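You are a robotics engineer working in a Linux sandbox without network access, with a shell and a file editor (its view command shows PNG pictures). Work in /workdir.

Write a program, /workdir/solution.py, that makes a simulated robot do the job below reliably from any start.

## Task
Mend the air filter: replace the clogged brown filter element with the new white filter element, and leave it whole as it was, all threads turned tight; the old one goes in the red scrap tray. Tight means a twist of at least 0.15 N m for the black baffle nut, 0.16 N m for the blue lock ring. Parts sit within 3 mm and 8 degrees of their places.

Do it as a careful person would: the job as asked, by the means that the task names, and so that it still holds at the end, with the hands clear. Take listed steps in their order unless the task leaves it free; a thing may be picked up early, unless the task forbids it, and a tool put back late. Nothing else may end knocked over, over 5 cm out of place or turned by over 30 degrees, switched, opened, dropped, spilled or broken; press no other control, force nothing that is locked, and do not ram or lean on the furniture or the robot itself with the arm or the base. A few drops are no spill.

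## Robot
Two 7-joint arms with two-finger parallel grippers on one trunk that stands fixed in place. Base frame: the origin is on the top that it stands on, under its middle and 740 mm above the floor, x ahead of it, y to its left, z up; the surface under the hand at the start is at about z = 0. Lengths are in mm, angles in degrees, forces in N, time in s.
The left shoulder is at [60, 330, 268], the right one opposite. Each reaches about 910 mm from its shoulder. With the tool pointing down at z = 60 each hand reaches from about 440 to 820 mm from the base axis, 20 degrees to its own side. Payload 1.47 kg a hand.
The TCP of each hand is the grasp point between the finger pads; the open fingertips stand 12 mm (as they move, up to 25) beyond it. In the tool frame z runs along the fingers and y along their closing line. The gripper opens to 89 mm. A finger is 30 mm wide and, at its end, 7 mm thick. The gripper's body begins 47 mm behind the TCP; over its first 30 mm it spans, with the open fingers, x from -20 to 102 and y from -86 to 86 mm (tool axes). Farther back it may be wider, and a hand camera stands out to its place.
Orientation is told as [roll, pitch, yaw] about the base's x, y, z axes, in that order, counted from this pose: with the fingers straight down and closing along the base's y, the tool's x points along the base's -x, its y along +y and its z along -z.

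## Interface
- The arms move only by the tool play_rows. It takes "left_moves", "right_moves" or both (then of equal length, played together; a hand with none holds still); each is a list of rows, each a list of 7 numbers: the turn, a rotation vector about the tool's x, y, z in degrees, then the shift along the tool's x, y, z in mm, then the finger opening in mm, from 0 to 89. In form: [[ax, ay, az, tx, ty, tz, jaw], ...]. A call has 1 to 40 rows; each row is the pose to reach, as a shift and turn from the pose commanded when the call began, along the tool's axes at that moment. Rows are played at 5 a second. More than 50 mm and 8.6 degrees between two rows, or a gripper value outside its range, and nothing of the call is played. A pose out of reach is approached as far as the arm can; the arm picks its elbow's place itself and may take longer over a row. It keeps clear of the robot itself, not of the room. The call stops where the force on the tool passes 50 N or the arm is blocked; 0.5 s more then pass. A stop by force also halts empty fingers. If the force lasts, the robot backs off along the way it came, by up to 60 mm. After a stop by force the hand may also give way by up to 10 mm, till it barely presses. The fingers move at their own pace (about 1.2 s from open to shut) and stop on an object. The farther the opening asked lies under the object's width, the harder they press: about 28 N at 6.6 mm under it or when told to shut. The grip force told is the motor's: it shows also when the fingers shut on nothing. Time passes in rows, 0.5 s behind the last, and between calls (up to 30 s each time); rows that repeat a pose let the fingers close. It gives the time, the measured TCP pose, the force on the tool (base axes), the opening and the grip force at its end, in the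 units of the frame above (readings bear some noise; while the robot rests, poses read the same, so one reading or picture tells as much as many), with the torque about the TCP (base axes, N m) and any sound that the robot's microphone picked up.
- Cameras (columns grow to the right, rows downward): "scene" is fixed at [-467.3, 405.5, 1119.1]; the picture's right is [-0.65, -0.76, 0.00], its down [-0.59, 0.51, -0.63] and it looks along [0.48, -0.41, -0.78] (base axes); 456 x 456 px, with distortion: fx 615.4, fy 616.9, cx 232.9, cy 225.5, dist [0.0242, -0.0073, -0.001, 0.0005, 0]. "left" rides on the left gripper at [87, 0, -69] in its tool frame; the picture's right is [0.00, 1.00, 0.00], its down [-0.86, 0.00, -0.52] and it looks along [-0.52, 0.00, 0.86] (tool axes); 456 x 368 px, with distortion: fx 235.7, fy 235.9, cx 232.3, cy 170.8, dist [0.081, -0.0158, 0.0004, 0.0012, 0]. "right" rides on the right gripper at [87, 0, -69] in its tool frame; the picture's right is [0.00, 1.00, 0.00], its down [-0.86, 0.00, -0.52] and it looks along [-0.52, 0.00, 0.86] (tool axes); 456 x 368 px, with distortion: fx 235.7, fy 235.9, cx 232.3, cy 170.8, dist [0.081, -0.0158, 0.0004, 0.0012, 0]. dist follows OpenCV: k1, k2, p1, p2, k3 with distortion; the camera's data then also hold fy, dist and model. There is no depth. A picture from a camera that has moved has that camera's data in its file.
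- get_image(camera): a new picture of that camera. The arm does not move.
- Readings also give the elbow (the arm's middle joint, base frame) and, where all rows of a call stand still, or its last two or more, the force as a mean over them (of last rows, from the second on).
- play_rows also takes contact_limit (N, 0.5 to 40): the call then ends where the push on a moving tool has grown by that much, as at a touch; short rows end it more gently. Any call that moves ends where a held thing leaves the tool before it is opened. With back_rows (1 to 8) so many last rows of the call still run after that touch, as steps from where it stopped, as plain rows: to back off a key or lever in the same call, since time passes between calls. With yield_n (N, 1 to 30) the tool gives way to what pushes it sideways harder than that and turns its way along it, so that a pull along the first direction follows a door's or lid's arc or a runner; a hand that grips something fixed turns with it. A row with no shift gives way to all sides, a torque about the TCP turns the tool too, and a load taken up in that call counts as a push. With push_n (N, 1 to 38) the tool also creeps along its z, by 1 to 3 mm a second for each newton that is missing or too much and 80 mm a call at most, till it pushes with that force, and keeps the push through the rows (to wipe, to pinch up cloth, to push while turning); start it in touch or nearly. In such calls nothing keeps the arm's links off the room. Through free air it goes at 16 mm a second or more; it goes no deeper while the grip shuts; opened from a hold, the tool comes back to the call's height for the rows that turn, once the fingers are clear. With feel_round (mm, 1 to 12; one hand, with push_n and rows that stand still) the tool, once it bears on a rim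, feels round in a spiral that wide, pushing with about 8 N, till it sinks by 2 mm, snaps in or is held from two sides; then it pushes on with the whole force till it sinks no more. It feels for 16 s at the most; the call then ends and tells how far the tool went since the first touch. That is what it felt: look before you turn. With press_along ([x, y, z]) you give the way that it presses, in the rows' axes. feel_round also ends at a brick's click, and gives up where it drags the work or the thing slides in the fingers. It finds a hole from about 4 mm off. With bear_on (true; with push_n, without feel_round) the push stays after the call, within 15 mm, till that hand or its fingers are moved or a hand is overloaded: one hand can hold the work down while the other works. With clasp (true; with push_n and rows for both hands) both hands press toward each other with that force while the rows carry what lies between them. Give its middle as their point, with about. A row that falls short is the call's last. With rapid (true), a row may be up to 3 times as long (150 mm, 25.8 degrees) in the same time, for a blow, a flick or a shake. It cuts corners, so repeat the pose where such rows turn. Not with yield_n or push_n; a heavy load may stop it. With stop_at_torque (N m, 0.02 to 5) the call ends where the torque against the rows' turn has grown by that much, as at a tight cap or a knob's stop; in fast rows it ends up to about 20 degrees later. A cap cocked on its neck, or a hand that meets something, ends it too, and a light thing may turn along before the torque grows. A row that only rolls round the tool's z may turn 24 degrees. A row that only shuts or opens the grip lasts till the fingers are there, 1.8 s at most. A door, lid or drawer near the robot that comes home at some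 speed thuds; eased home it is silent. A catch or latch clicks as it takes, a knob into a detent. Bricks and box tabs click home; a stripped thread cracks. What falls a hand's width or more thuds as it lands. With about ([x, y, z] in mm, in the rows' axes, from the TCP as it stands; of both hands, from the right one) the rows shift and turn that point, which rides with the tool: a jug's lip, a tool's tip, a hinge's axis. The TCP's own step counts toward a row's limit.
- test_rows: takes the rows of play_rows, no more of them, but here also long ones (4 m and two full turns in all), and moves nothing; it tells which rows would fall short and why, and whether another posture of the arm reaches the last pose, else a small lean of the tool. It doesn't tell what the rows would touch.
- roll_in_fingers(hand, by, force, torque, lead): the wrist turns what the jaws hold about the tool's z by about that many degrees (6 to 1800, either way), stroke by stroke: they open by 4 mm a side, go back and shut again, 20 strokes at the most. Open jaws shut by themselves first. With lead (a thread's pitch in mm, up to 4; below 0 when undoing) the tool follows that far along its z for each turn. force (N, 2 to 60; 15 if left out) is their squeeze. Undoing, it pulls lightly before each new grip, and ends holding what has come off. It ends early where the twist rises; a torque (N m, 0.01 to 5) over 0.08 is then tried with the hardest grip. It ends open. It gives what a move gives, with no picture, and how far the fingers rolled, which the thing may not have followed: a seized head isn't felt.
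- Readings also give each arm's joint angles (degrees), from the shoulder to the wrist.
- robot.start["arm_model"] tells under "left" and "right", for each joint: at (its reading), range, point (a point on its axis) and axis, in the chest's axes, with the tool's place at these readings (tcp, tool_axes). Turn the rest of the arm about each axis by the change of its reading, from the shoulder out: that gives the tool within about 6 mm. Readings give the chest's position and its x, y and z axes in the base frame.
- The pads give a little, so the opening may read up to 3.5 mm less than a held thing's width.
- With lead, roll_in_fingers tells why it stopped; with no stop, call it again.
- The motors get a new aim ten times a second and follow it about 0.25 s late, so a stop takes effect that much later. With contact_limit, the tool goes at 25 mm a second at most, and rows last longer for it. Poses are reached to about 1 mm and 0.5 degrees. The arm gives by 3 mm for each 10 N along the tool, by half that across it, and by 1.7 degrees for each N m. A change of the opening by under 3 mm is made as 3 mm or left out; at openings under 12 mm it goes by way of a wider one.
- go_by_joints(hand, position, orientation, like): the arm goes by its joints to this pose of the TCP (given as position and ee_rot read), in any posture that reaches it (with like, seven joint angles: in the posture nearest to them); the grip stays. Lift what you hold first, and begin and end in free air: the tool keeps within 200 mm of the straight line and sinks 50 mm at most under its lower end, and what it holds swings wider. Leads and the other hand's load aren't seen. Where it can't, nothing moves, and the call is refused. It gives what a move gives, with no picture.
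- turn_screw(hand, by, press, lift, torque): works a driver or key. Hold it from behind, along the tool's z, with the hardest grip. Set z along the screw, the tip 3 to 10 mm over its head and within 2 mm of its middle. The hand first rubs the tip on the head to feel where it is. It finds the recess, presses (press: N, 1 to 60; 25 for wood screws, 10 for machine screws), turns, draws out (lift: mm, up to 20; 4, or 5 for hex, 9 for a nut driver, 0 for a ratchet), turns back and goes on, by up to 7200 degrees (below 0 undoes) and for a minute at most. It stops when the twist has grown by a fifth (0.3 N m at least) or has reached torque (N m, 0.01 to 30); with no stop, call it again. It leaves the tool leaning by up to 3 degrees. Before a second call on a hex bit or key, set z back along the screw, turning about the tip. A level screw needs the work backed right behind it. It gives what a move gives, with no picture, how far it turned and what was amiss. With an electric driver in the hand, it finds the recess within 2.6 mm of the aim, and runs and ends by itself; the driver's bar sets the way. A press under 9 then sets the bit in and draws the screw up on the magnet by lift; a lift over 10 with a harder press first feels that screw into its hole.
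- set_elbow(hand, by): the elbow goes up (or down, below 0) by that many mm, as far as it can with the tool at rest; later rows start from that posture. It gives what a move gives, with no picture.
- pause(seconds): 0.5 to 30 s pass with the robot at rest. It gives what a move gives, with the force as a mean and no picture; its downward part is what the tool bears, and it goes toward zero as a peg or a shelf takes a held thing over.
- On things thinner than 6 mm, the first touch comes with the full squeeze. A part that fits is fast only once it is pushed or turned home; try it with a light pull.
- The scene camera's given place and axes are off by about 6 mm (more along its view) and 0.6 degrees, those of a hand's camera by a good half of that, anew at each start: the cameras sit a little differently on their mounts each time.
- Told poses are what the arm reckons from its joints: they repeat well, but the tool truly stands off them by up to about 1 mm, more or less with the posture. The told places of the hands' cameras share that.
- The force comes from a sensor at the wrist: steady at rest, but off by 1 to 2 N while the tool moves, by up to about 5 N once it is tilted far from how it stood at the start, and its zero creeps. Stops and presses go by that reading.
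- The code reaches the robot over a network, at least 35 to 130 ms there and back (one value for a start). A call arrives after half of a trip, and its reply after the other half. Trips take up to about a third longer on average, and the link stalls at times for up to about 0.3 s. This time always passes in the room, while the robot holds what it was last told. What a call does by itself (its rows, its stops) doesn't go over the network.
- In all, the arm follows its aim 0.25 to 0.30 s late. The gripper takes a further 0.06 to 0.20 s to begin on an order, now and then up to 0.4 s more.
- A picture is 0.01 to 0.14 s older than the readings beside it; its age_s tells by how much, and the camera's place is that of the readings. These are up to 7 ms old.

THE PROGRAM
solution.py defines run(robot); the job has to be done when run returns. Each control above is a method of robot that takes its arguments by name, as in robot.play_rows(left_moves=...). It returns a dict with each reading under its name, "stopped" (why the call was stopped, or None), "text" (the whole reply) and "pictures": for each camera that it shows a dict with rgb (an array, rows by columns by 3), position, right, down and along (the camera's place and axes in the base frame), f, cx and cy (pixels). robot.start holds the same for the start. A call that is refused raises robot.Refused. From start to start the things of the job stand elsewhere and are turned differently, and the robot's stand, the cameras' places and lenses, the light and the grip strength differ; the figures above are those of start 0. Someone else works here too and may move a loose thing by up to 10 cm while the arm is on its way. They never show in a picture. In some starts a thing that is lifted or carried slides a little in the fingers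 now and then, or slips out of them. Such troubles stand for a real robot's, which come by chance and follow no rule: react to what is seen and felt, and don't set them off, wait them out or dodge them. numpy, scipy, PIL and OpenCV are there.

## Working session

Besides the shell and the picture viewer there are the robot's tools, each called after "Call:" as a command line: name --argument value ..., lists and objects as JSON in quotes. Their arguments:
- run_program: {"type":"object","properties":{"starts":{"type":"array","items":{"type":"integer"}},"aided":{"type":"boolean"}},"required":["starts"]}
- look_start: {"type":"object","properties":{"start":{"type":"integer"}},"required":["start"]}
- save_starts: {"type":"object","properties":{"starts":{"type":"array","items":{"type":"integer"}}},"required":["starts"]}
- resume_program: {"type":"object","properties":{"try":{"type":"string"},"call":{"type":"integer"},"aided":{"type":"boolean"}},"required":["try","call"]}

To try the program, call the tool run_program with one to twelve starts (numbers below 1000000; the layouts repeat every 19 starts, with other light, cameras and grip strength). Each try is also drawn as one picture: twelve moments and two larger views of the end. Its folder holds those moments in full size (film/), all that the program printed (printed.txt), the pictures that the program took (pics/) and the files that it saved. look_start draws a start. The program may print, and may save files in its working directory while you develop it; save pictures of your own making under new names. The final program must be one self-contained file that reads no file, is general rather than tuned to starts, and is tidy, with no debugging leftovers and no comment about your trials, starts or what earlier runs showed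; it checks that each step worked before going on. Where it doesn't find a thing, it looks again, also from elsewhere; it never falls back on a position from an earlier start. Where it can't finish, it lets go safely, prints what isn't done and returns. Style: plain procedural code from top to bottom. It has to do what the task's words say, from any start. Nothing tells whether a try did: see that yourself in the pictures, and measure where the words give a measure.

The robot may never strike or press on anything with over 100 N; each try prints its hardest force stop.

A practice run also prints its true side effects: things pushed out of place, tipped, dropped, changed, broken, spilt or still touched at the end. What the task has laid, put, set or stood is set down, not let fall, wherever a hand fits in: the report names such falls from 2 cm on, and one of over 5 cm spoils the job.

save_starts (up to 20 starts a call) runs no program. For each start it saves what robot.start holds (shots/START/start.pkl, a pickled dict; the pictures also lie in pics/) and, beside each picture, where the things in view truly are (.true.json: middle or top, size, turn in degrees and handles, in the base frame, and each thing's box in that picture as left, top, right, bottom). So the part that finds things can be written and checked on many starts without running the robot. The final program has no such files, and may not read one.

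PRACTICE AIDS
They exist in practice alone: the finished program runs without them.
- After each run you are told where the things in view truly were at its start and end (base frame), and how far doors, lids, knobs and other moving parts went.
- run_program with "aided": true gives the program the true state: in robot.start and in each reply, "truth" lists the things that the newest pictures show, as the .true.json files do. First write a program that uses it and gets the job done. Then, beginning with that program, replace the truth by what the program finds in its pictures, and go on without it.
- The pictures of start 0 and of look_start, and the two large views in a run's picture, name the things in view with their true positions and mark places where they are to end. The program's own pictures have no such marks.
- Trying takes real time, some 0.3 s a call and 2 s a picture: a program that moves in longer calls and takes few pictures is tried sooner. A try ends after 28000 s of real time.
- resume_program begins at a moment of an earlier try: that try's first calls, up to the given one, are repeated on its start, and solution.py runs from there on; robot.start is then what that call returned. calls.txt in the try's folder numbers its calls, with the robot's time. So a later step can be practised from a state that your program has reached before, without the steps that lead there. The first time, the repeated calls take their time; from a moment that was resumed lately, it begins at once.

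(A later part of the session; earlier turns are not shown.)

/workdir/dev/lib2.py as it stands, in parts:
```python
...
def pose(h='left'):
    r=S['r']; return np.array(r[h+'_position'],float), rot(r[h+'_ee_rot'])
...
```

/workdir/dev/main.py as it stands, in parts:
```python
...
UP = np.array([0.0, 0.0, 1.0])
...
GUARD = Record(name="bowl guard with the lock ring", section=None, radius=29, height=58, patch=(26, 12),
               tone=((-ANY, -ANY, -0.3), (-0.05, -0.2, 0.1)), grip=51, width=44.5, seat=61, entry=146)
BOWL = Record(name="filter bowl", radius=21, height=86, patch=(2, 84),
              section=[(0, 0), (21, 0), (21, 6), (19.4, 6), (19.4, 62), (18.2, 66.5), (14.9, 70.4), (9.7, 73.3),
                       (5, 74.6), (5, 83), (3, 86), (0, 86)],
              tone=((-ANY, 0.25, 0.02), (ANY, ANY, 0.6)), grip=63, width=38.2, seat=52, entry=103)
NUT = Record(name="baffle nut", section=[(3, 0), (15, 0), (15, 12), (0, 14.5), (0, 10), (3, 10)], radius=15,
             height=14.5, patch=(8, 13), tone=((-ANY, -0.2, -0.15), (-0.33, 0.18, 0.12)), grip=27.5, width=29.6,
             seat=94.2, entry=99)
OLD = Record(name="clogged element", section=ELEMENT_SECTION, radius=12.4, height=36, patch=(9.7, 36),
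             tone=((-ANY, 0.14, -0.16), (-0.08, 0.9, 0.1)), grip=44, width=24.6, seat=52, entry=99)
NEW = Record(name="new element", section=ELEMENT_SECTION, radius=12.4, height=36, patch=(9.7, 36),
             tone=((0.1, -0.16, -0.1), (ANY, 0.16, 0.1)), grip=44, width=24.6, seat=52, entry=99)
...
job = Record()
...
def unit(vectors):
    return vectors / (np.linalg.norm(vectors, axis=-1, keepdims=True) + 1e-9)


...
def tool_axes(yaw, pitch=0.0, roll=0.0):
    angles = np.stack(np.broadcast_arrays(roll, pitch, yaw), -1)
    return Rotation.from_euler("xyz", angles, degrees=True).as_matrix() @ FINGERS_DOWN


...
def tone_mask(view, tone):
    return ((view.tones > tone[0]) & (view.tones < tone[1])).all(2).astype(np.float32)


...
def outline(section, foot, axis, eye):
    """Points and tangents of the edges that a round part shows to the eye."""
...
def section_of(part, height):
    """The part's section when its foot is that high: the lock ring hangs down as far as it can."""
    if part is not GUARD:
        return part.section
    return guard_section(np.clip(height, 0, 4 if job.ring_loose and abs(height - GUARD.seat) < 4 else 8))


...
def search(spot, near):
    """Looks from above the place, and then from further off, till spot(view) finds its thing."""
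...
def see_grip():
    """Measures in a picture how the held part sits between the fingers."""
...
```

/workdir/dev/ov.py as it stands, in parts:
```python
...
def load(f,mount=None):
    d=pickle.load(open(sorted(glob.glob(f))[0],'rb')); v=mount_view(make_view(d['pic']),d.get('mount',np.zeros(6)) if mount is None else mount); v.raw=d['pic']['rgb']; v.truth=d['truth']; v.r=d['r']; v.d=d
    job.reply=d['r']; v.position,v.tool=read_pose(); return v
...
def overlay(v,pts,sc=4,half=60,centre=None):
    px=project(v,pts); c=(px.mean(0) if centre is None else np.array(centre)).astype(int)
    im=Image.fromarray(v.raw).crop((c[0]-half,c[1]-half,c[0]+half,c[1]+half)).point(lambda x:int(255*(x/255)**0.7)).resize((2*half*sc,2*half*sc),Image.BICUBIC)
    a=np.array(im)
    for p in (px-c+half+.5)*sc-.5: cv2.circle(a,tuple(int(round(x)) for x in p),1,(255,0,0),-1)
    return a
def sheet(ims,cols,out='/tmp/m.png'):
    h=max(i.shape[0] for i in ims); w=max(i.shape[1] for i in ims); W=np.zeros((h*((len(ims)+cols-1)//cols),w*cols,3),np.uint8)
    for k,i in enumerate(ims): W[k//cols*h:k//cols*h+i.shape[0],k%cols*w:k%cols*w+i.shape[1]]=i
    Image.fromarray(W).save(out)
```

View /workdir/runs/027_start3/film.png

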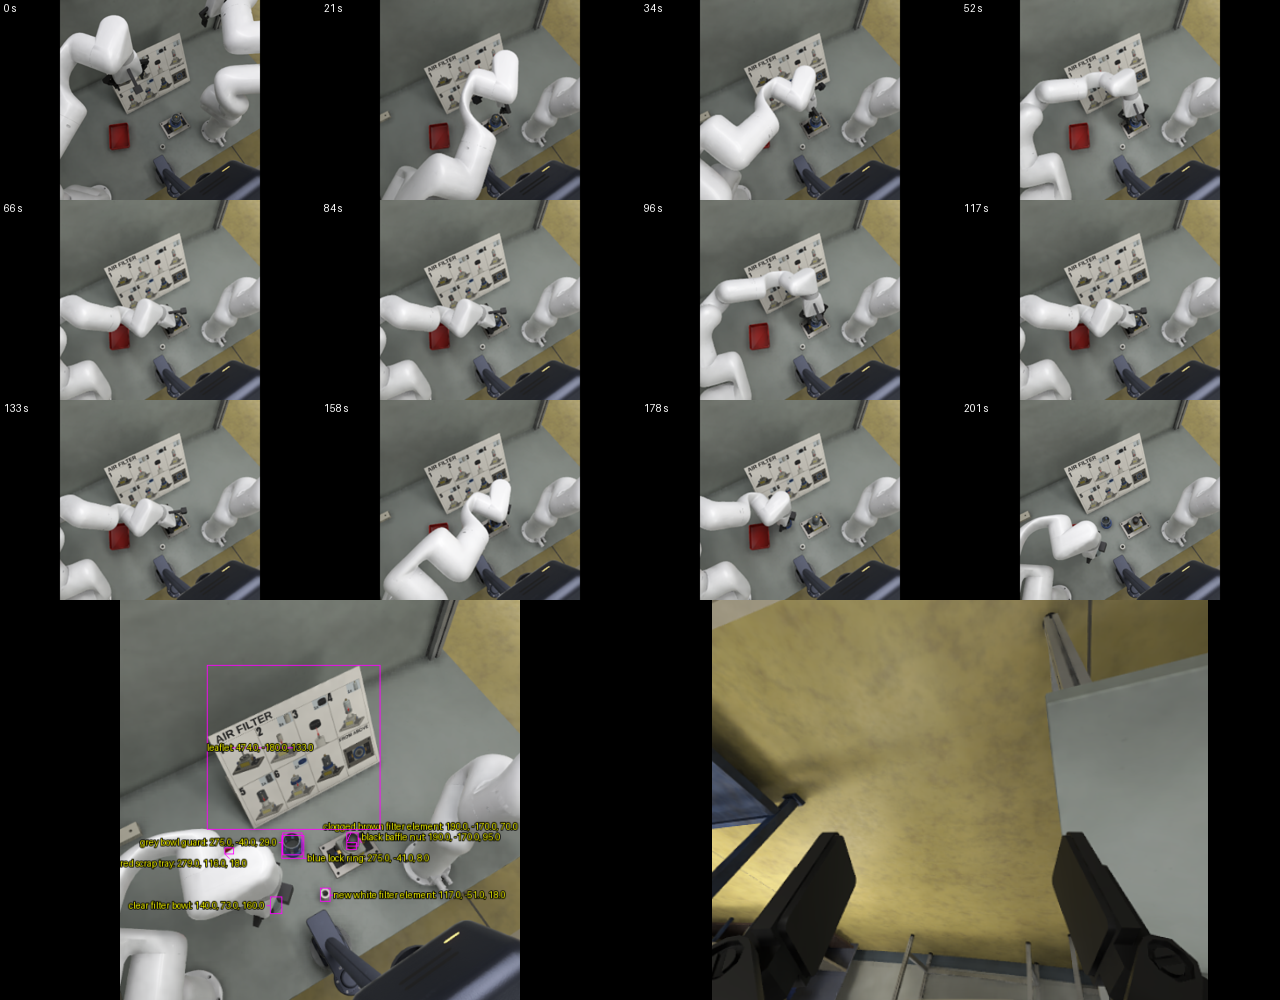

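```bash
cd /workdir/dev; ls ../shots | head -3; cat > t8.py <<'E'
from ov import *
import time
st=pickle.load(open('/workdir/shots/0/start.pkl','rb')); m=st['arm_model']['left']
print(m['range'],m['at'],np.array(m['point'])+st['chest position'],st['left_elbow'])
def chain(q):
    turn,shift=np.eye(3),np.array(st['chest position'],float); pts=[]
    steps=Rotation.from_rotvec(unit(np.array(m['axis']))*(q-np.array(m['at']))[:,None],degrees=True).as_matrix()
    for point,step in zip(np.array(m['point']),steps):
        pts.append(turn@point+shift); shift=shift+turn@(point-step@point); turn=turn@step
    return np.array(pts),turn@m['tcp']+shift,turn@np.array(m['tool_axes']).T
def ik(pose,q0):
    R=tool_axes(*pose[3:])
    def res(q):
        pts,p,A=chain(q); e=pts[3]; h=unit((pose[:3]-pts[1])*[1,1,0]); t=np.cross(h,e-pts[1])[2]
        return np.concatenate([p-pose[:3],200*(A-R).ravel(),[q[0]/25,t/100,max(0,e[1]-320)/10]])
    f=least_squares(res,q0); return f.x,np.linalg.norm(f.fun[:12])
for z,yaw,pitch in ((44,225,0),(160,225,0),(250,225,0),(250,0,0),(380,0,30)):
  print('z',z,'yaw',yaw,pitch)
  for xy in ((140,-220),(190,-170),(190,-70),(174,-300),(102,-40),(144,73),(120,150),(244,218),(339,263),(300,110),(497,78),(330,-57)):
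    t0=time.time(); q,e=ik(np.array([*xy,z,yaw,pitch],float),np.array([20,-10,30,120,0,60,yaw-140.])); print('  ',xy,q.round(0),'elbow',chain(q)[0][3].round(0),round(e,1),round(time.time()-t0,2))
E
python3 t8.py
```

```text
0
1
10
[[-175.0, 175.0], [-116.0, 118.0], [-175.0, 175.0], [-3.0, 181.0], [-175.0, 175.0], [-95.0, 178.0], [-175.0, 175.0]] [48.73, 4.29, 0.27, 94.34, -0.04, 81.35, -131.01] [[ 59.9 329.9 268. ]
 [ 59.9 329.9 268. ]
 [ 74.4 313.4 560.2]
 [108.7 273.9 556.3]
 [338.5   9.6 581.5]
 [338.5   9.6 581.5]
 [388.4 -47.8 484.5]] [109.1, 274.0, 556.0]
z 44 yaw 225 0
   (140, -220) [ 37.  45.  52. 105. -44.  53. 155.] elbow [219. 159. 453.] 0.0 0.03
   (190, -170) [ 29.  36.  50. 115. -39.  46. 147.] elbow [216. 197. 484.] 0.0 0.02
   (190, -70) [ 15.  19.  55. 138. -28.  34. 138.] elbow [168. 257. 535.] 0.0 0.02
   (174, -300) [ 41.  66.  62.  78. -59.  71. 153.] elbow [238. 113. 366.] 0.0 0.02
   (102, -40) [ 10.  10.  71. 149. -20.  30. 143.] elbow [120. 269. 553.] 0.0 0.03
   (144, 73) [ 19. -26.  63. 166.  44.  35.  86.] elbow [-59. 322. 541.] 0.1 0.03
   (120, 150) [  29. -156.  112.  179.  113.  155.   76.] elbow [-54. 338.  -7.] 0.7 0.02
   (244, 218) [  9. -32.  34. 178.  32.  34.  56.] elbow [-63. 320. 539.] 0.0 0.01
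   (339, 263) [  1. -12.  14. 166.   7.  26.  54.] elbow [ 49. 317. 565.] 0.0 0.01
   (300, 110) [  1.  -6.  43. 158.   9.  26.  81.] elbow [ 66. 294. 563.] 0.0 0.01
   (497, 78) [  6.  25.  24. 120. -16.  38.  86.] elbow [223. 290. 514.] 0.0 0.01
   (330, -57) [ 13.  24.  42. 127. -27.  38. 119.] elbow [203. 261. 519.] 0.0 0.01
z 160 yaw 225 0
   (140, -220) [ 32.  34.  60. 101. -33.  64. 148.] elbow [193. 192. 496.] 0.0 0.04
   (190, -170) [ 21.  24.  61. 112. -25.  59. 138.] elbow [177. 236. 525.] 0.0 0.02
   (190, -70) [  6. -10.  65. 133.  12.  52. 108.] elbow [ 26. 286. 560.] 0.0 0.01
   (174, -300) [ 41.  57.  67.  73. -52.  81. 149.] elbow [221. 124. 410.] 0.0 0.03
   (102, -40) [ 17. -30.  63. 141.  31.  58. 104.] elbow [-73. 323. 534.] 0.1 0.01
   (144, 73) [  8. -67.  56. 156.  51.  81.  73.] elbow [-202.  322.  410.] 0.0 0.01
   (120, 150) [ -39. -135.   37.  160.   56.  149.   30.] elbow [-104.  156.   90.] 0.0 0.01
   (244, 218) [  4. -58.  27. 168.  24.  69.  55.] elbow [-166.  321.  462.] 0.0 0.01
   (339, 263) [  1. -33.  13. 158.   8.  55.  52.] elbow [-57. 320. 542.] 0.0 0.01
   (300, 110) [ 11. -27.  31. 151.  17.  54.  74.] elbow [-36. 320. 550.] 0.0 0.01
   (497, 78) [  2.  12.  30. 115.  -7.  54.  80.] elbow [166. 300. 545.] 0.0 0.01
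   (330, -57) [  2.   8.  54. 123.  -9.  53. 106.] elbow [131. 284. 553.] 0.0 0.01
z 250 yaw 225 0
   (140, -220) [ 30.  30.  66.  92. -28.  76. 145.] elbow [179. 205. 511.] 0.0 0.02
   (190, -170) [ 16.  18.  67. 103. -18.  71. 133.] elbow [153. 253. 540.] 0.0 0.04
   (190, -70) [ 12. -18.  54. 124.  16.  68. 104.] elbow [-11. 301. 556.] 0.0 0.01
   (174, -300) [ 45.  57.  77.  60. -55.  96. 148.] elbow [203. 116. 417.] 0.0 0.03
   (102, -40) [ 12. -43.  57. 131.  35.  79.  97.] elbow [-123.  322.  503.] 0.0 0.01
   (144, 73) [  6. -65.  44. 145.  39.  92.  75.] elbow [-193.  322.  425.] 0.0 0.01
   (120, 150) [  4. -85.  34. 153.  36. 107.  64.] elbow [-229.  321.  339.] 0.0 0.01
   (244, 218) [  2. -60.  20. 154.  17.  84.  56.] elbow [-168.  321.  459.] 0.0 0.01
   (339, 263) [  0. -39.  11. 146.   7.  72.  51.] elbow [-83. 320. 529.] 0.0 0.01
   (300, 110) [  7. -34.  29. 140.  17.  71.  72.] elbow [-69. 321. 536.] 0.0 0.01
   (497, 78) [  1.   7.  31. 106.  -4.  68.  78.] elbow [139. 302. 554.] 0.0 0.01
   (330, -57) [  0.  -1.  55. 114.   1.  67. 100.] elbow [ 87. 287. 561.] 0.0 0.01
z 250 yaw 0 0
   (140, -220) [ 30.  30.  66.  92. -28.  76. -80.] elbow [179. 205. 511.] 0.0 0.01
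   (190, -170) [ 16.  18.  67. 103. -18.  71. -92.] elbow [153. 253. 540.] 0.0 0.04
   (190, -70) [  12.  -18.   54.  124.   16.   68. -121.] elbow [-11. 301. 556.] 0.0 0.01
   (174, -300) [ 45.  57.  77.  60. -55.  96. -77.] elbow [203. 116. 417.] 0.0 0.04
   (102, -40) [  12.  -43.   57.  131.   35.   79. -128.] elbow [-123.  322.  503.] 0.0 0.01
   (144, 73) [   6.  -65.   44.  145.   39.   92. -150.] elbow [-193.  322.  425.] 0.0 0.01
   (120, 150) [   4.  -85.   34.  153.   36.  107. -161.] elbow [-229.  321.  339.] 0.0 0.01
   (244, 218) [   2.  -60.   20.  154.   17.   84. -169.] elbow [-168.  321.  459.] 0.0 0.01
   (339, 263) [   0.  -39.   11.  146.    7.   72. -174.] elbow [-83. 320. 529.] 0.0 0.01
   (300, 110) [   7.  -34.   29.  140.   17.   71. -153.] elbow [-69. 321. 536.] 0.0 0.01
   (497, 78) [   1.    7.   31.  106.   -4.   68. -147.] elbow [139. 302. 554.] 0.0 0.01
   (330, -57) [   0.   -1.   55.  114.    1.   67. -125.] elbow [ 87. 287. 561.] 0.0 0.01
z 380 yaw 0 30
   (140, -220) [ 33.  37.  64.  63.  -3.  98. -90.] elbow [200. 184. 487.] 0.0 0.05
   (190, -170) [  22.   28.   59.   72.    5.   99. -100.] elbow [194. 227. 514.] 0.0 0.02
   (190, -70) [   0.    0.   57.   94.   25.  102. -121.] elbow [ 90. 286. 561.] 0.0 0.01
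   (174, -300) [ 60.  53.  39.  23.  -1. 110. -94.] elbow [162.  90. 412.] 27.1 0.18
   (102, -40) [   9.  -21.   45.  107.   38.  106. -126.] elbow [-14. 303. 555.] 0.0 0.01
   (144, 73) [   8.  -32.   29.  117.   33.  116. -143.] elbow [-60. 321. 540.] 0.0 0.01
   (120, 150) [   3.  -46.   22.  125.   28.  125. -154.] elbow [-116.  321.  508.] 0.0 0.01
   (244, 218) [   1.  -27.   13.  116.   13.  119. -165.] elbow [-28. 320. 552.] 0.0 0.01
   (339, 263) [  -2.  -11.   10.  103.    6.  118. -172.] elbow [ 55. 321. 566.] 0.0 0.01
   (300, 110) [   1.   -9.   26.  101.   18.  114. -151.] elbow [ 59. 307. 565.] 0.0 0.01
   (497, 78) [  16.   48.   26.   23.   -1.  136. -142.] elbow [291. 237. 430.] 4.0 0.17
   (330, -57) [  10.   23.   46.   71.    9.  110. -122.] elbow [199. 266. 524.] 0.0 0.01
```

```bash
cd /workdir; tail -8 runs/027_start7/log.txt | sed 's/^ *//' | cut -c1-200; echo; grep -n -A12 '> insert filter bowl' runs/027_start5/log.txt | head -3 | cut -c1-100; grep -E 'bowl.*TRUTH' runs/027_start5/log.txt | grep -v guard | sed 's/^ *//' | cut -c1-220; awk '/> insert filter bowl/{f=1} f' runs/027_start5/log.txt | grep stopped | head -12 | sed 's/^ *//' | cut -c1-130; echo; awk '/> transfer new/{f=1} f' runs/027_start12/log.txt | grep -E '^ *(<|!)|left the tool' | sed 's/^ *//' | cut -c1-220
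```

```text
#80 play 1 t 117.5 [147.2, -171.2, 84.1] [0.2, 29.9, -9.8] F [-0.6, -0.9, 0.6] T [0.02, -0.05, -0.03] w 58.0 27.2 
#81 play 11 t 120.2 [142.4, -163.2, 84.7] [-0.2, 30.1, 70.0] F [0.7, -2.5, -0.2] T [-0.05, -0.05, 0.03] w 58.0 27.4 
#82 play 1 t 121.4 [141.6, -162.1, 84.6] [-0.2, 30.1, 70.0] F [-0.3, -0.2, -0.2] T [0.02, -0.05, 0.02] w 68.1 0.0 
#83 play 11 t 124.2 [147.0, -170.9, 84.6] [0.1, 30.2, -10.0] F [-0.6, -0.3, 0.1] T [0.05, -0.06, -0.04] w 68.1 0.0 
#84 play 1 t 125.5 [146.8, -170.8, 84.7] [-0.3, 29.8, -10.2] F [-0.3, -0.4, 0.2] T [0.03, -0.05, -0.03] w 57.2 27.1 
#85 play 11 t 128.2 [142.7, -162.6, 85.1] [-0.3, 30.2, 69.9] F [-0.1, -4.1, 0.0] T [-0.11, -0.06, 0.04] w 57.2 27.2 
#86 play 2 t 129.5 [142.7, -162.2, 87.2] [-0.2, 30.4, 69.9] F [-0.5, -0.8, -0.2] T [0.01, -0.03, 0.01] w 57.2 27.4 stops so far: 1, the hardest at 50 N / stopped in row 2 (left hand): the force on the
! unscrew the arm was stopped (stopped in row 2 (left hand): the force on the tool passed its limit at 50 N (the readings are from after the stop); the commanded pose is now the measured one)

586:  > insert filter bowl
587-    > travel [ 138.88 -169.98  178.3   225.      0.  ]
588-      #460 play 6 t 814.8 [320.0, 20.4, 183.8] [-0.1, -0.3, -135.3] F [0.2, 0.3, 0.2] T [-0.03, 
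< see_grip filter bowl ([-1.87 -0.66 63.41], 0.48, 0.62) TRUTH [[139.0, -170.0, 95.0], 0, [52.0, 138.0]] held [ 0.02  0.   62.9 ] 0.0 foot [ 139.55 -169.31   52.  ]
< see_grip filter bowl ([-1.1  -0.45 64.9 ], 1.28, 0.54) TRUTH [[320.0, 20.0, 53.0], 0, [10.0, 96.0]] held [ 0.02  0.   62.9 ] 0.0 foot [319.58  19.54  13.2 ]
< spot_part filter bowl [319.69  20.73  -0.  ] TRUTH [[320.0, 20.0, 43.0], 0, [0.0, 86.0]]
< spot_part filter bowl [319.49  20.38  -0.  ] TRUTH [[320.0, 20.0, 43.0], 0, [0.0, 86.0]]
< see_grip filter bowl ([-0.38 -0.34 62.13], 1.21, 0.56) TRUTH [[320.0, 20.0, 43.0], 0, [0.0, 86.0]] held [ 0.95 -0.   63.3 ] 0.0 foot [319.54  20.33  -0.  ]
< see_grip filter bowl ([ 6.16 -0.24 62.84], -1.32, 0.49) TRUTH [[140.0, -170.0, 157.0], 0, [113.0, 200.0]] held [ 0.95 -0.   63.3 ] 0.0 foot [ 139.97 -169.73  115.2 ]
< see_grip filter bowl ([ 0.12 -0.68 66.2 ], -0.91, 0.52) TRUTH [[140.0, -170.0, 156.0], 1, [113.0, 199.0]] held [ 0.95 -0.   63.3 ] 0.0 foot [ 140.1  -169.51  115.51]
< see_grip filter bowl ([ 1.21 -0.87 66.82], -2.67, 0.53) TRUTH [[139.0, -169.0, 155.0], 1, [112.0, 199.0]] held [ 0.95 -0.   63.3 ] 0.0 foot [ 138.66 -169.02  114.71]
#467 play 17 t 831.3 [138.9, -170.4, 117.8] [0.0, -0.1, -135.1] F [0.1, 0.0, 1.0] T [-0.01, 0.01, 0.02] w 38.1 16.5 stopped in row
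#470 play 11 t 835.3 [139.1, -169.6, 117.8] [0.2, 0.0, -135.1] F [1.3, -1.2, 0.6] T [-0.02, -0.04, 0.01] w 38.1 16.6 stopped in ro
#473 play 11 t 839.3 [138.5, -170.0, 117.8] [0.1, 0.3, -134.9] F [3.0, -0.5, 0.1] T [-0.15, -0.13, 0.01] w 38.1 17.0 stopped in ro
#476 play 11 t 843.4 [138.8, -169.5, 118.1] [0.3, -0.1, -135.1] F [0.9, -0.8, 0.5] T [0.0, -0.03, 0.02] w 38.1 16.6 stopped in row
#479 play 11 t 847.2 [139.1, -169.5, 118.0] [0.2, -0.2, -135.0] F [2.0, -2.2, -0.1] T [-0.15, -0.11, 0.01] w 38.1 16.7 stopped in 
#482 play 12 t 850.3 [138.2, -169.3, 124.3] [0.2, 0.3, -134.8] F [0.7, -0.6, 0.7] T [-0.06, -0.04, 0.01] w 38.1 16.3 stopped in ro
#485 play 17 t 854.4 [138.5, -169.0, 124.7] [0.2, -0.2, -135.1] F [2.4, -2.6, 1.3] T [-0.05, -0.01, 0.01] w 38.1 17.3 stopped in r
#488 play 16 t 858.2 [138.6, -168.7, 124.6] [0.2, -0.2, -134.9] F [3.3, -4.9, -0.7] T [-0.09, -0.04, 0.01] w 38.1 16.6 stopped in 
#491 play 16 t 861.2 [138.7, -168.6, 130.0] [0.2, -0.1, -135.1] F [1.1, -1.4, -0.3] T [-0.08, 0.03, 0.01] w 38.1 16.6 stopped in r
#494 play 21 t 864.1 [138.7, -168.6, 135.8] [0.4, -0.3, -135.0] F [1.6, -2.5, -0.5] T [-0.1, -0.06, 0.01] w 38.1 16.5 stopped in r
#497 play 27 t 867.2 [138.7, -168.5, 142.8] [0.4, -0.1, -134.9] F [0.8, -1.3, 0.0] T [-0.08, 0.02, 0.01] w 38.1 16.8 stopped in ro
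#500 play 32 t 870.9 [138.7, -168.7, 145.9] [0.1, -0.1, -134.9] F [1.8, -3.1, -0.4] T [-0.12, -0.06, 0.01] w 38.1 17.0 stopped in 

< grip_pose new element [172.98 -60.3   44.    60.     0.  ] 
< spot_part new element None TRUTH [[177.0, -54.0, 18.0], 0, [0.0, 36.0]]
< spot_part new element [177.01 -55.46   0.  ] TRUTH [[177.0, -54.0, 18.0], 0, [0.0, 36.0]]
< search  [177.01 -55.46   0.  ] 
< grip_pose new element [177.01 -55.46  44.   135.     0.  ] 
< spot_part new element [177.41 -55.75  -0.  ] TRUTH [[177.0, -54.0, 18.0], 0, [0.0, 36.0]]
< hover_over new element [177.41 -55.75  44.   135.     0.  ] 
< see_grip new element ([ 1.26  0.35 42.83], 0.05, 0.52) TRUTH [[177.0, -54.0, 18.0], 0, [0.0, 36.0]] held [ 0.19  0.   43.9 ] 0.0 foot [177.48 -55.68  -0.  ]
#334 play 12 t 587.5 [180.0, -81.6, 155.2] [-0.2, 0.1, 155.4] F [-0.1, 0.1, -0.8] T [-0.02, 0.01, -0.01] w 16.8 0.1 heard: thud / stopped in row 3 (left hand): the held thing left the tool; the commanded pose is now the 
! travel the new element slipped out of the fingers
! insert the new element slipped out of the fingers
< spot_part new element None TRUTH [[272.0, -118.0, 12.0], 90, [-5.0, 29.0]]
< spot_part new element None TRUTH [[272.0, -118.0, 12.0], 90, [-5.0, 29.0]]
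< spot_part new element None TRUTH [[272.0, -118.0, 12.0], 90, [-5.0, 29.0]]
< spot_part new element None TRUTH [[272.0, -118.0, 12.0], 90, [-5.0, 29.0]]
! travel there is no way to [ 330. -260.  400.    0.   25.]
! search there is no way to [ 330. -260.  400.    0.   25.]
! find_again there is no way to [ 330. -260.  400.    0.   25.]
! hover_over there is no way to [ 330. -260.  400.    0.   25.]
! pick_up there is no way to [ 330. -260.  400.    0.   25.]
< spot_part new element [ 272.8 -118.3    0. ] TRUTH [[272.0, -118.0, 12.0], 90, [-5.0, 29.0]]
< search  [ 272.8 -118.3    0. ] 
< grip_pose new element [ 272.8 -118.3   44.   225.     0. ] 
< spot_part new element None TRUTH [[272.0, -118.0, 12.0], 90, [-5.0, 29.0]]
< spot_part new element None TRUTH [[272.0, -118.0, 12.0], 90, [-5.0, 29.0]]
< spot_part new element [ 227.82 -224.78    0.  ] TRUTH [[272.0, -118.0, 12.0], 90, [-5.0, 29.0]]
< search  [ 227.82 -224.78    0.  ] 
< grip_pose new element [ 227.82 -224.78   44.    120.      0.  ] 
< spot_part new element None TRUTH [[272.0, -118.0, 12.0], 90, [-5.0, 29.0]]
< spot_part new element None TRUTH [[272.0, -118.0, 12.0], 90, [-5.0, 29.0]]
< spot_part new element None TRUTH [[272.0, -118.0, 12.0], 90, [-5.0, 29.0]]
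< spot_part new element None TRUTH [[272.0, -118.0, 12.0], 90, [-5.0, 29.0]]
! travel the arm was stopped (stopped in row 3 (left hand): the arm was blocked (upper arm on something outside); the commanded pose is now the measured one)
! search the arm was stopped (stopped in row 3 (left hand): the arm was blocked (upper arm on something outside); the commanded pose is now the measured one)
! find_again the arm was stopped (stopped in row 3 (left hand): the arm was blocked (upper arm on something outside); the commanded pose is now the measured one)
! hover_over the arm was stopped (stopped in row 3 (left hand): the arm was blocked (upper arm on something outside); the commanded pose is now the measured one)
! pick_up the arm was stopped (stopped in row 3 (left hand): the arm was blocked (upper arm on something outside); the commanded pose is now the measured one)
! transfer the arm was stopped (stopped in row 3 (left hand): the arm was blocked (upper arm on something outside); the commanded pose is now the measured one)
```

```bash
cd /workdir; cat > dev/stat.py <<'E'
import sys,re,glob,numpy as np
np.set_printoptions(precision=1,suppress=True,linewidth=200)
num=lambda s:np.array([float(x) for x in re.findall(r'-?\d+\.?\d*',s)])
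for d in sorted(sum([glob.glob(f'/workdir/runs/{a}_start*') for a in sys.argv[1:]],[])):
    out=[]
    for l in open(d+'/log.txt'):
        m=re.search(r'< see_grip (.*?) \((.*)\) TRUTH (\[.*\]\]) held (.*) foot (\[.*\])',l)
        if m:
            t=num(m[3]); f=num(m[5]); fit=num(m[2]); h=num(m[4]); e=np.array([t[0],t[1],t[4]])-f
            if abs(e).max()>1.5 or t[3]>1: out.append(f'{m[1][:8]} true-held {e} tilt {t[3]:.0f} fit-held {fit[:3]-h[:3]} {fit[3]:.0f}')
        if '< spot_part' in l and 'None TRUTH [[' in l: out.append('miss '+l.split('spot_part')[1].strip()[:70])
        if 'left the tool' in l: out.append(l.strip()[:75])
    g=[num(l.split(' w ')[1])[1] for l in open(d+'/log.txt') if ' w 44.' in l or ' w 38.' in l]
    print(d.split('/')[-1],'grip',max(g+[0])); [print('    ',o) for o in out[:9]]
E
mv dev/stat.py dev/slides.py; python3 dev/slides.py 026 027; for s in 0 1 3 4 5 6 8; do awk '/> unscrew lock/{f=1} /> transfer/{f=0} f' runs/027_start$s/log.txt | tail -5 | head -3 | sed 's/^ *//' | cut -c1-130; done
```

```text
026_start2 grip 27.9
027_start0 grip 27.6
     miss new element None TRUTH [[247.0, -98.0, 18.0], 0, [0.0, 36.0]]
027_start1 grip 20.7
027_start10 grip 22.4
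     filter b true-held [-0.6 -1.5  0. ] tilt 0 fit-held [-1.9 -0.1 -0.2] 1
     miss new element None TRUTH [[288.0, -147.0, 18.0], 0, [0.0, 36.0]]
     miss new element None TRUTH [[288.0, -147.0, 18.0], 0, [0.0, 36.0]]
     bowl gua true-held [-0.4 -1.6  0. ] tilt 0 fit-held [ 0.  -0.3 -0.3] 0
027_start11 grip 23.1
     miss new element None TRUTH [[374.0, 116.0, 18.0], 0, [0.0, 36.0]]
     miss new element None TRUTH [[374.0, 116.0, 18.0], 0, [0.0, 36.0]]
     new elem true-held [0.6 1.8 0. ] tilt 0 fit-held [-1.7 -0.   1.1] -15
     new elem true-held [ 0.2 -0.6  3.3] tilt 0 fit-held [-2.7  0.2  0.2] -16
027_start12 grip 27.7
     miss new element None TRUTH [[177.0, -54.0, 18.0], 0, [0.0, 36.0]]
     new elem true-held [-0.5  1.7  0. ] tilt 0 fit-held [ 1.1  0.3 -1.1] 0
     #334 play 12 t 587.5 [180.0, -81.6, 155.2] [-0.2, 0.1, 155.4] F [-0.1, 0.1,
     miss new element None TRUTH [[272.0, -118.0, 12.0], 90, [-5.0, 29.0]]
     miss new element None TRUTH [[272.0, -118.0, 12.0], 90, [-5.0, 29.0]]
     miss new element None TRUTH [[272.0, -118.0, 12.0], 90, [-5.0, 29.0]]
     miss new element None TRUTH [[272.0, -118.0, 12.0], 90, [-5.0, 29.0]]
     miss new element None TRUTH [[272.0, -118.0, 12.0], 90, [-5.0, 29.0]]
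     miss new element None TRUTH [[272.0, -118.0, 12.0], 90, [-5.0, 29.0]]
027_start3 grip 27.7
027_start4 grip 27.8
     baffle n true-held [0.1 0.2 6.3] tilt 0 fit-held [ 0.   0.1 -6.8] -0
027_start5 grip 17.5
     filter b true-held [ 0.4  0.5 -3.2] tilt 0 fit-held [-1.1 -0.5  2. ] 1
     clogged  true-held [0.5 0.6 2.6] tilt 0 fit-held [-0.3  0.4 -3.1] 1
     filter b true-held [ 0.  -0.3 -2.2] tilt 0 fit-held [ 5.2 -0.2 -0.5] -1
     filter b true-held [-0.1 -0.5 -2.5] tilt 1 fit-held [-0.8 -0.7  2.9] -1
     filter b true-held [ 0.3  0.  -2.7] tilt 1 fit-held [ 0.3 -0.9  3.5] -3
027_start6 grip 20.3
027_start7 grip 0
027_start8 grip 21.9
     baffle n true-held [-0.1  0.5  2.7] tilt 0 fit-held [ 0.2  0.2 -2.9] 3
027_start9 grip 20.2
#86 play 11 t 132.0 [142.1, -112.7, 84.9] [0.0, 30.1, 70.1] F [-0.1, -0.7, -0.2] T [0.03, -0.04, 0.01] w 57.4 27.2 
#87 play 2 t 133.0 [142.2, -112.5, 87.0] [0.0, 30.1, 69.9] F [0.1, -0.3, -0.2] T [0.02, 0.02, -0.03] w 57.4 27.5 
#88 play 2 t 134.0 [142.1, -112.9, 85.2] [0.0, 30.2, 69.9] F [0.2, -0.3, -0.4] T [0.01, 0.02, -0.02] w 57.4 27.1 
#85 play 11 t 140.3 [192.8, -163.2, 84.9] [0.2, 30.1, 70.1] F [-0.1, 0.3, 0.0] T [0.05, 0.02, -0.03] w 56.9 16.8 
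#86 play 2 t 141.4 [192.7, -163.4, 86.8] [0.2, 30.1, 70.1] F [0.3, -0.3, -0.2] T [0.04, 0.03, -0.04] w 56.9 16.7 
#87 play 2 t 142.5 [192.9, -163.4, 84.8] [0.1, 30.1, 70.0] F [0.0, 0.1, 0.7] T [0.01, -0.02, -0.02] w 56.9 17.0 
#91 play 11 t 143.8 [192.5, -162.8, 84.9] [0.0, 30.1, 70.3] F [-0.2, 0.5, 0.9] T [-0.04, -0.04, 0.04] w 58.1 27.9 
#92 play 2 t 144.8 [192.5, -162.7, 86.9] [-0.1, 30.1, 70.3] F [-0.4, 0.5, -0.2] T [-0.06, -0.06, 0.05] w 58.1 28.0 
#93 play 2 t 145.8 [192.0, -162.8, 84.6] [0.0, 30.2, 70.3] F [-0.5, 0.5, 0.5] T [-0.07, -0.03, 0.05] w 58.1 26.8 
#86 play 11 t 134.8 [141.9, -113.5, 85.3] [-0.1, 30.1, 69.8] F [0.6, -0.4, 0.5] T [0.09, 0.06, -0.05] w 56.9 27.7 
#87 play 2 t 135.8 [141.9, -113.3, 87.3] [-0.1, 30.0, 69.7] F [0.2, -0.1, 0.3] T [0.05, 0.02, -0.02] w 56.9 27.6 
#88 play 2 t 136.8 [142.2, -113.6, 84.7] [-0.1, 30.0, 69.8] F [0.0, -0.1, 0.6] T [0.07, -0.03, 0.0] w 56.9 27.9 
#85 play 11 t 134.6 [142.6, -162.2, 84.9] [-0.1, 30.0, 70.1] F [0.0, -1.9, 1.5] T [-0.08, 0.07, 0.01] w 57.1 16.2 
#86 play 2 t 135.6 [142.6, -162.2, 86.6] [-0.1, 29.8, 70.0] F [0.3, 0.0, -0.1] T [0.01, 0.03, -0.02] w 57.1 16.7 
#87 play 2 t 136.7 [142.7, -162.2, 85.0] [-0.1, 29.8, 70.0] F [-0.1, 0.3, 1.2] T [-0.01, -0.02, 0.02] w 57.1 16.3 
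#86 play 11 t 139.3 [193.0, -62.4, 85.2] [0.3, 30.0, 70.2] F [-0.5, -0.1, 0.3] T [0.05, 0.11, -0.08] w 56.8 19.2 
#87 play 2 t 140.4 [193.1, -62.5, 87.5] [0.2, 30.0, 70.2] F [0.3, -0.2, 0.0] T [0.04, 0.08, -0.06] w 56.8 19.5 
#88 play 2 t 141.4 [192.7, -62.7, 84.9] [0.3, 29.9, 70.1] F [0.4, -0.1, 0.3] T [0.04, 0.1, -0.07] w 56.8 19.6 
#85 play 11 t 134.0 [142.7, -212.9, 84.4] [-0.2, 30.0, 69.8] F [-0.7, -0.7, 0.2] T [0.04, 0.05, -0.03] w 57.2 21.5 
#86 play 2 t 134.9 [142.8, -212.7, 86.5] [-0.1, 30.0, 69.8] F [0.0, -0.2, 0.2] T [0.05, 0.01, -0.02] w 57.2 21.7 
#87 play 2 t 135.9 [142.8, -212.6, 84.4] [-0.1, 30.0, 69.8] F [-0.1, -0.5, 0.2] T [0.06, 0.02, -0.03] w 57.2 21.6 
```

```bash
cd /workdir/dev; python3 - <<'E'
from ov import *
ims=[]
for f in ('027_start0/024','027_start12/024','027_start12/026','027_start12/028','027_start12/033','027_start12/034','027_start12/035','027_start5/*hover_over'):
    v=load('/workdir/runs/'+f+'*.pkl'); m=tone_mask(v,NEW.tone); a=v.raw.copy(); a[v.bare>0]=a[v.bare>0]*[.7,1,.7]; a[m>0]=(255,0,255); ims.append(a)
sheet(ims,4)
E
```

```text
(no output)
```

View /tmp/m.png

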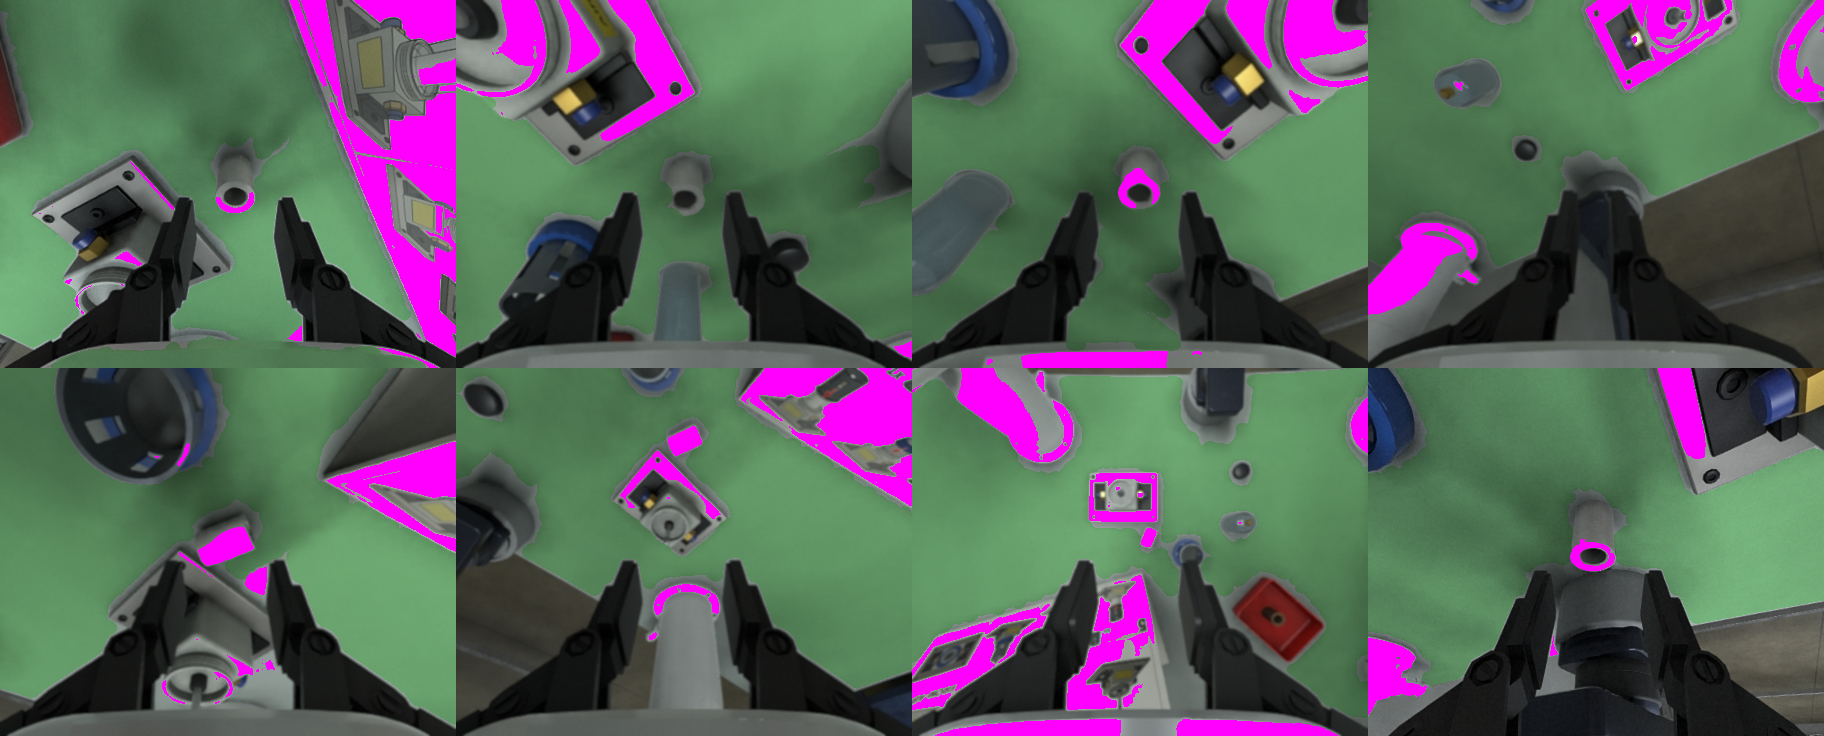

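```bash
cd /workdir/dev; cat >> ov.py <<'E'
PARTS={p.name:p for p in (GUARD,BOWL,NUT,OLD,NEW)}
KEY={GUARD.name:'guard',BOWL.name:'clear',NUT.name:'nut',OLD.name:'brown',NEW.name:'white'}
def held_of(v):
    h=v.d['held']; part=PARTS[h['part']]; foot=v.position+v.tool@h['foot']; axis=v.tool@tool_axes(0,h['pitch']).T@UP; job.ring_loose=v.d['ring_loose']
    return part,foot,axis
E
python3 - <<'E'
from ov import *
ims=[]
for f in sorted(glob.glob('/workdir/runs/027_start6/*see_grip.pkl')):
    v=load(f); part,foot,axis=held_of(v); print(f[-20:],part.name)
    ims.append(overlay(v,outline(section_of(part,foot[2]),foot,axis,v.eye)[0],sc=3,half=100 if part in (GUARD,BOWL) else 60) if part in (GUARD,BOWL) else overlay(v,outline(section_of(part,foot[2]),foot,axis,v.eye)[0],sc=5,half=60))
sheet([ims[i] for i in (0,2,3,4,7,9,11,13,15)],3)
E
```

```text
rt6/010_see_grip.pkl bowl guard with the lock ring
rt6/011_see_grip.pkl bowl guard with the lock ring
rt6/013_see_grip.pkl filter bowl
rt6/014_see_grip.pkl filter bowl
rt6/016_see_grip.pkl baffle nut
rt6/017_see_grip.pkl baffle nut
rt6/019_see_grip.pkl clogged element
rt6/023_see_grip.pkl clogged element
rt6/026_see_grip.pkl new element
rt6/027_see_grip.pkl new element
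rt6/030_see_grip.pkl baffle nut
rt6/031_see_grip.pkl baffle nut
rt6/035_see_grip.pkl filter bowl
rt6/036_see_grip.pkl filter bowl
rt6/039_see_grip.pkl bowl guard with the lock ring
rt6/040_see_grip.pkl bowl guard with the lock ring
```

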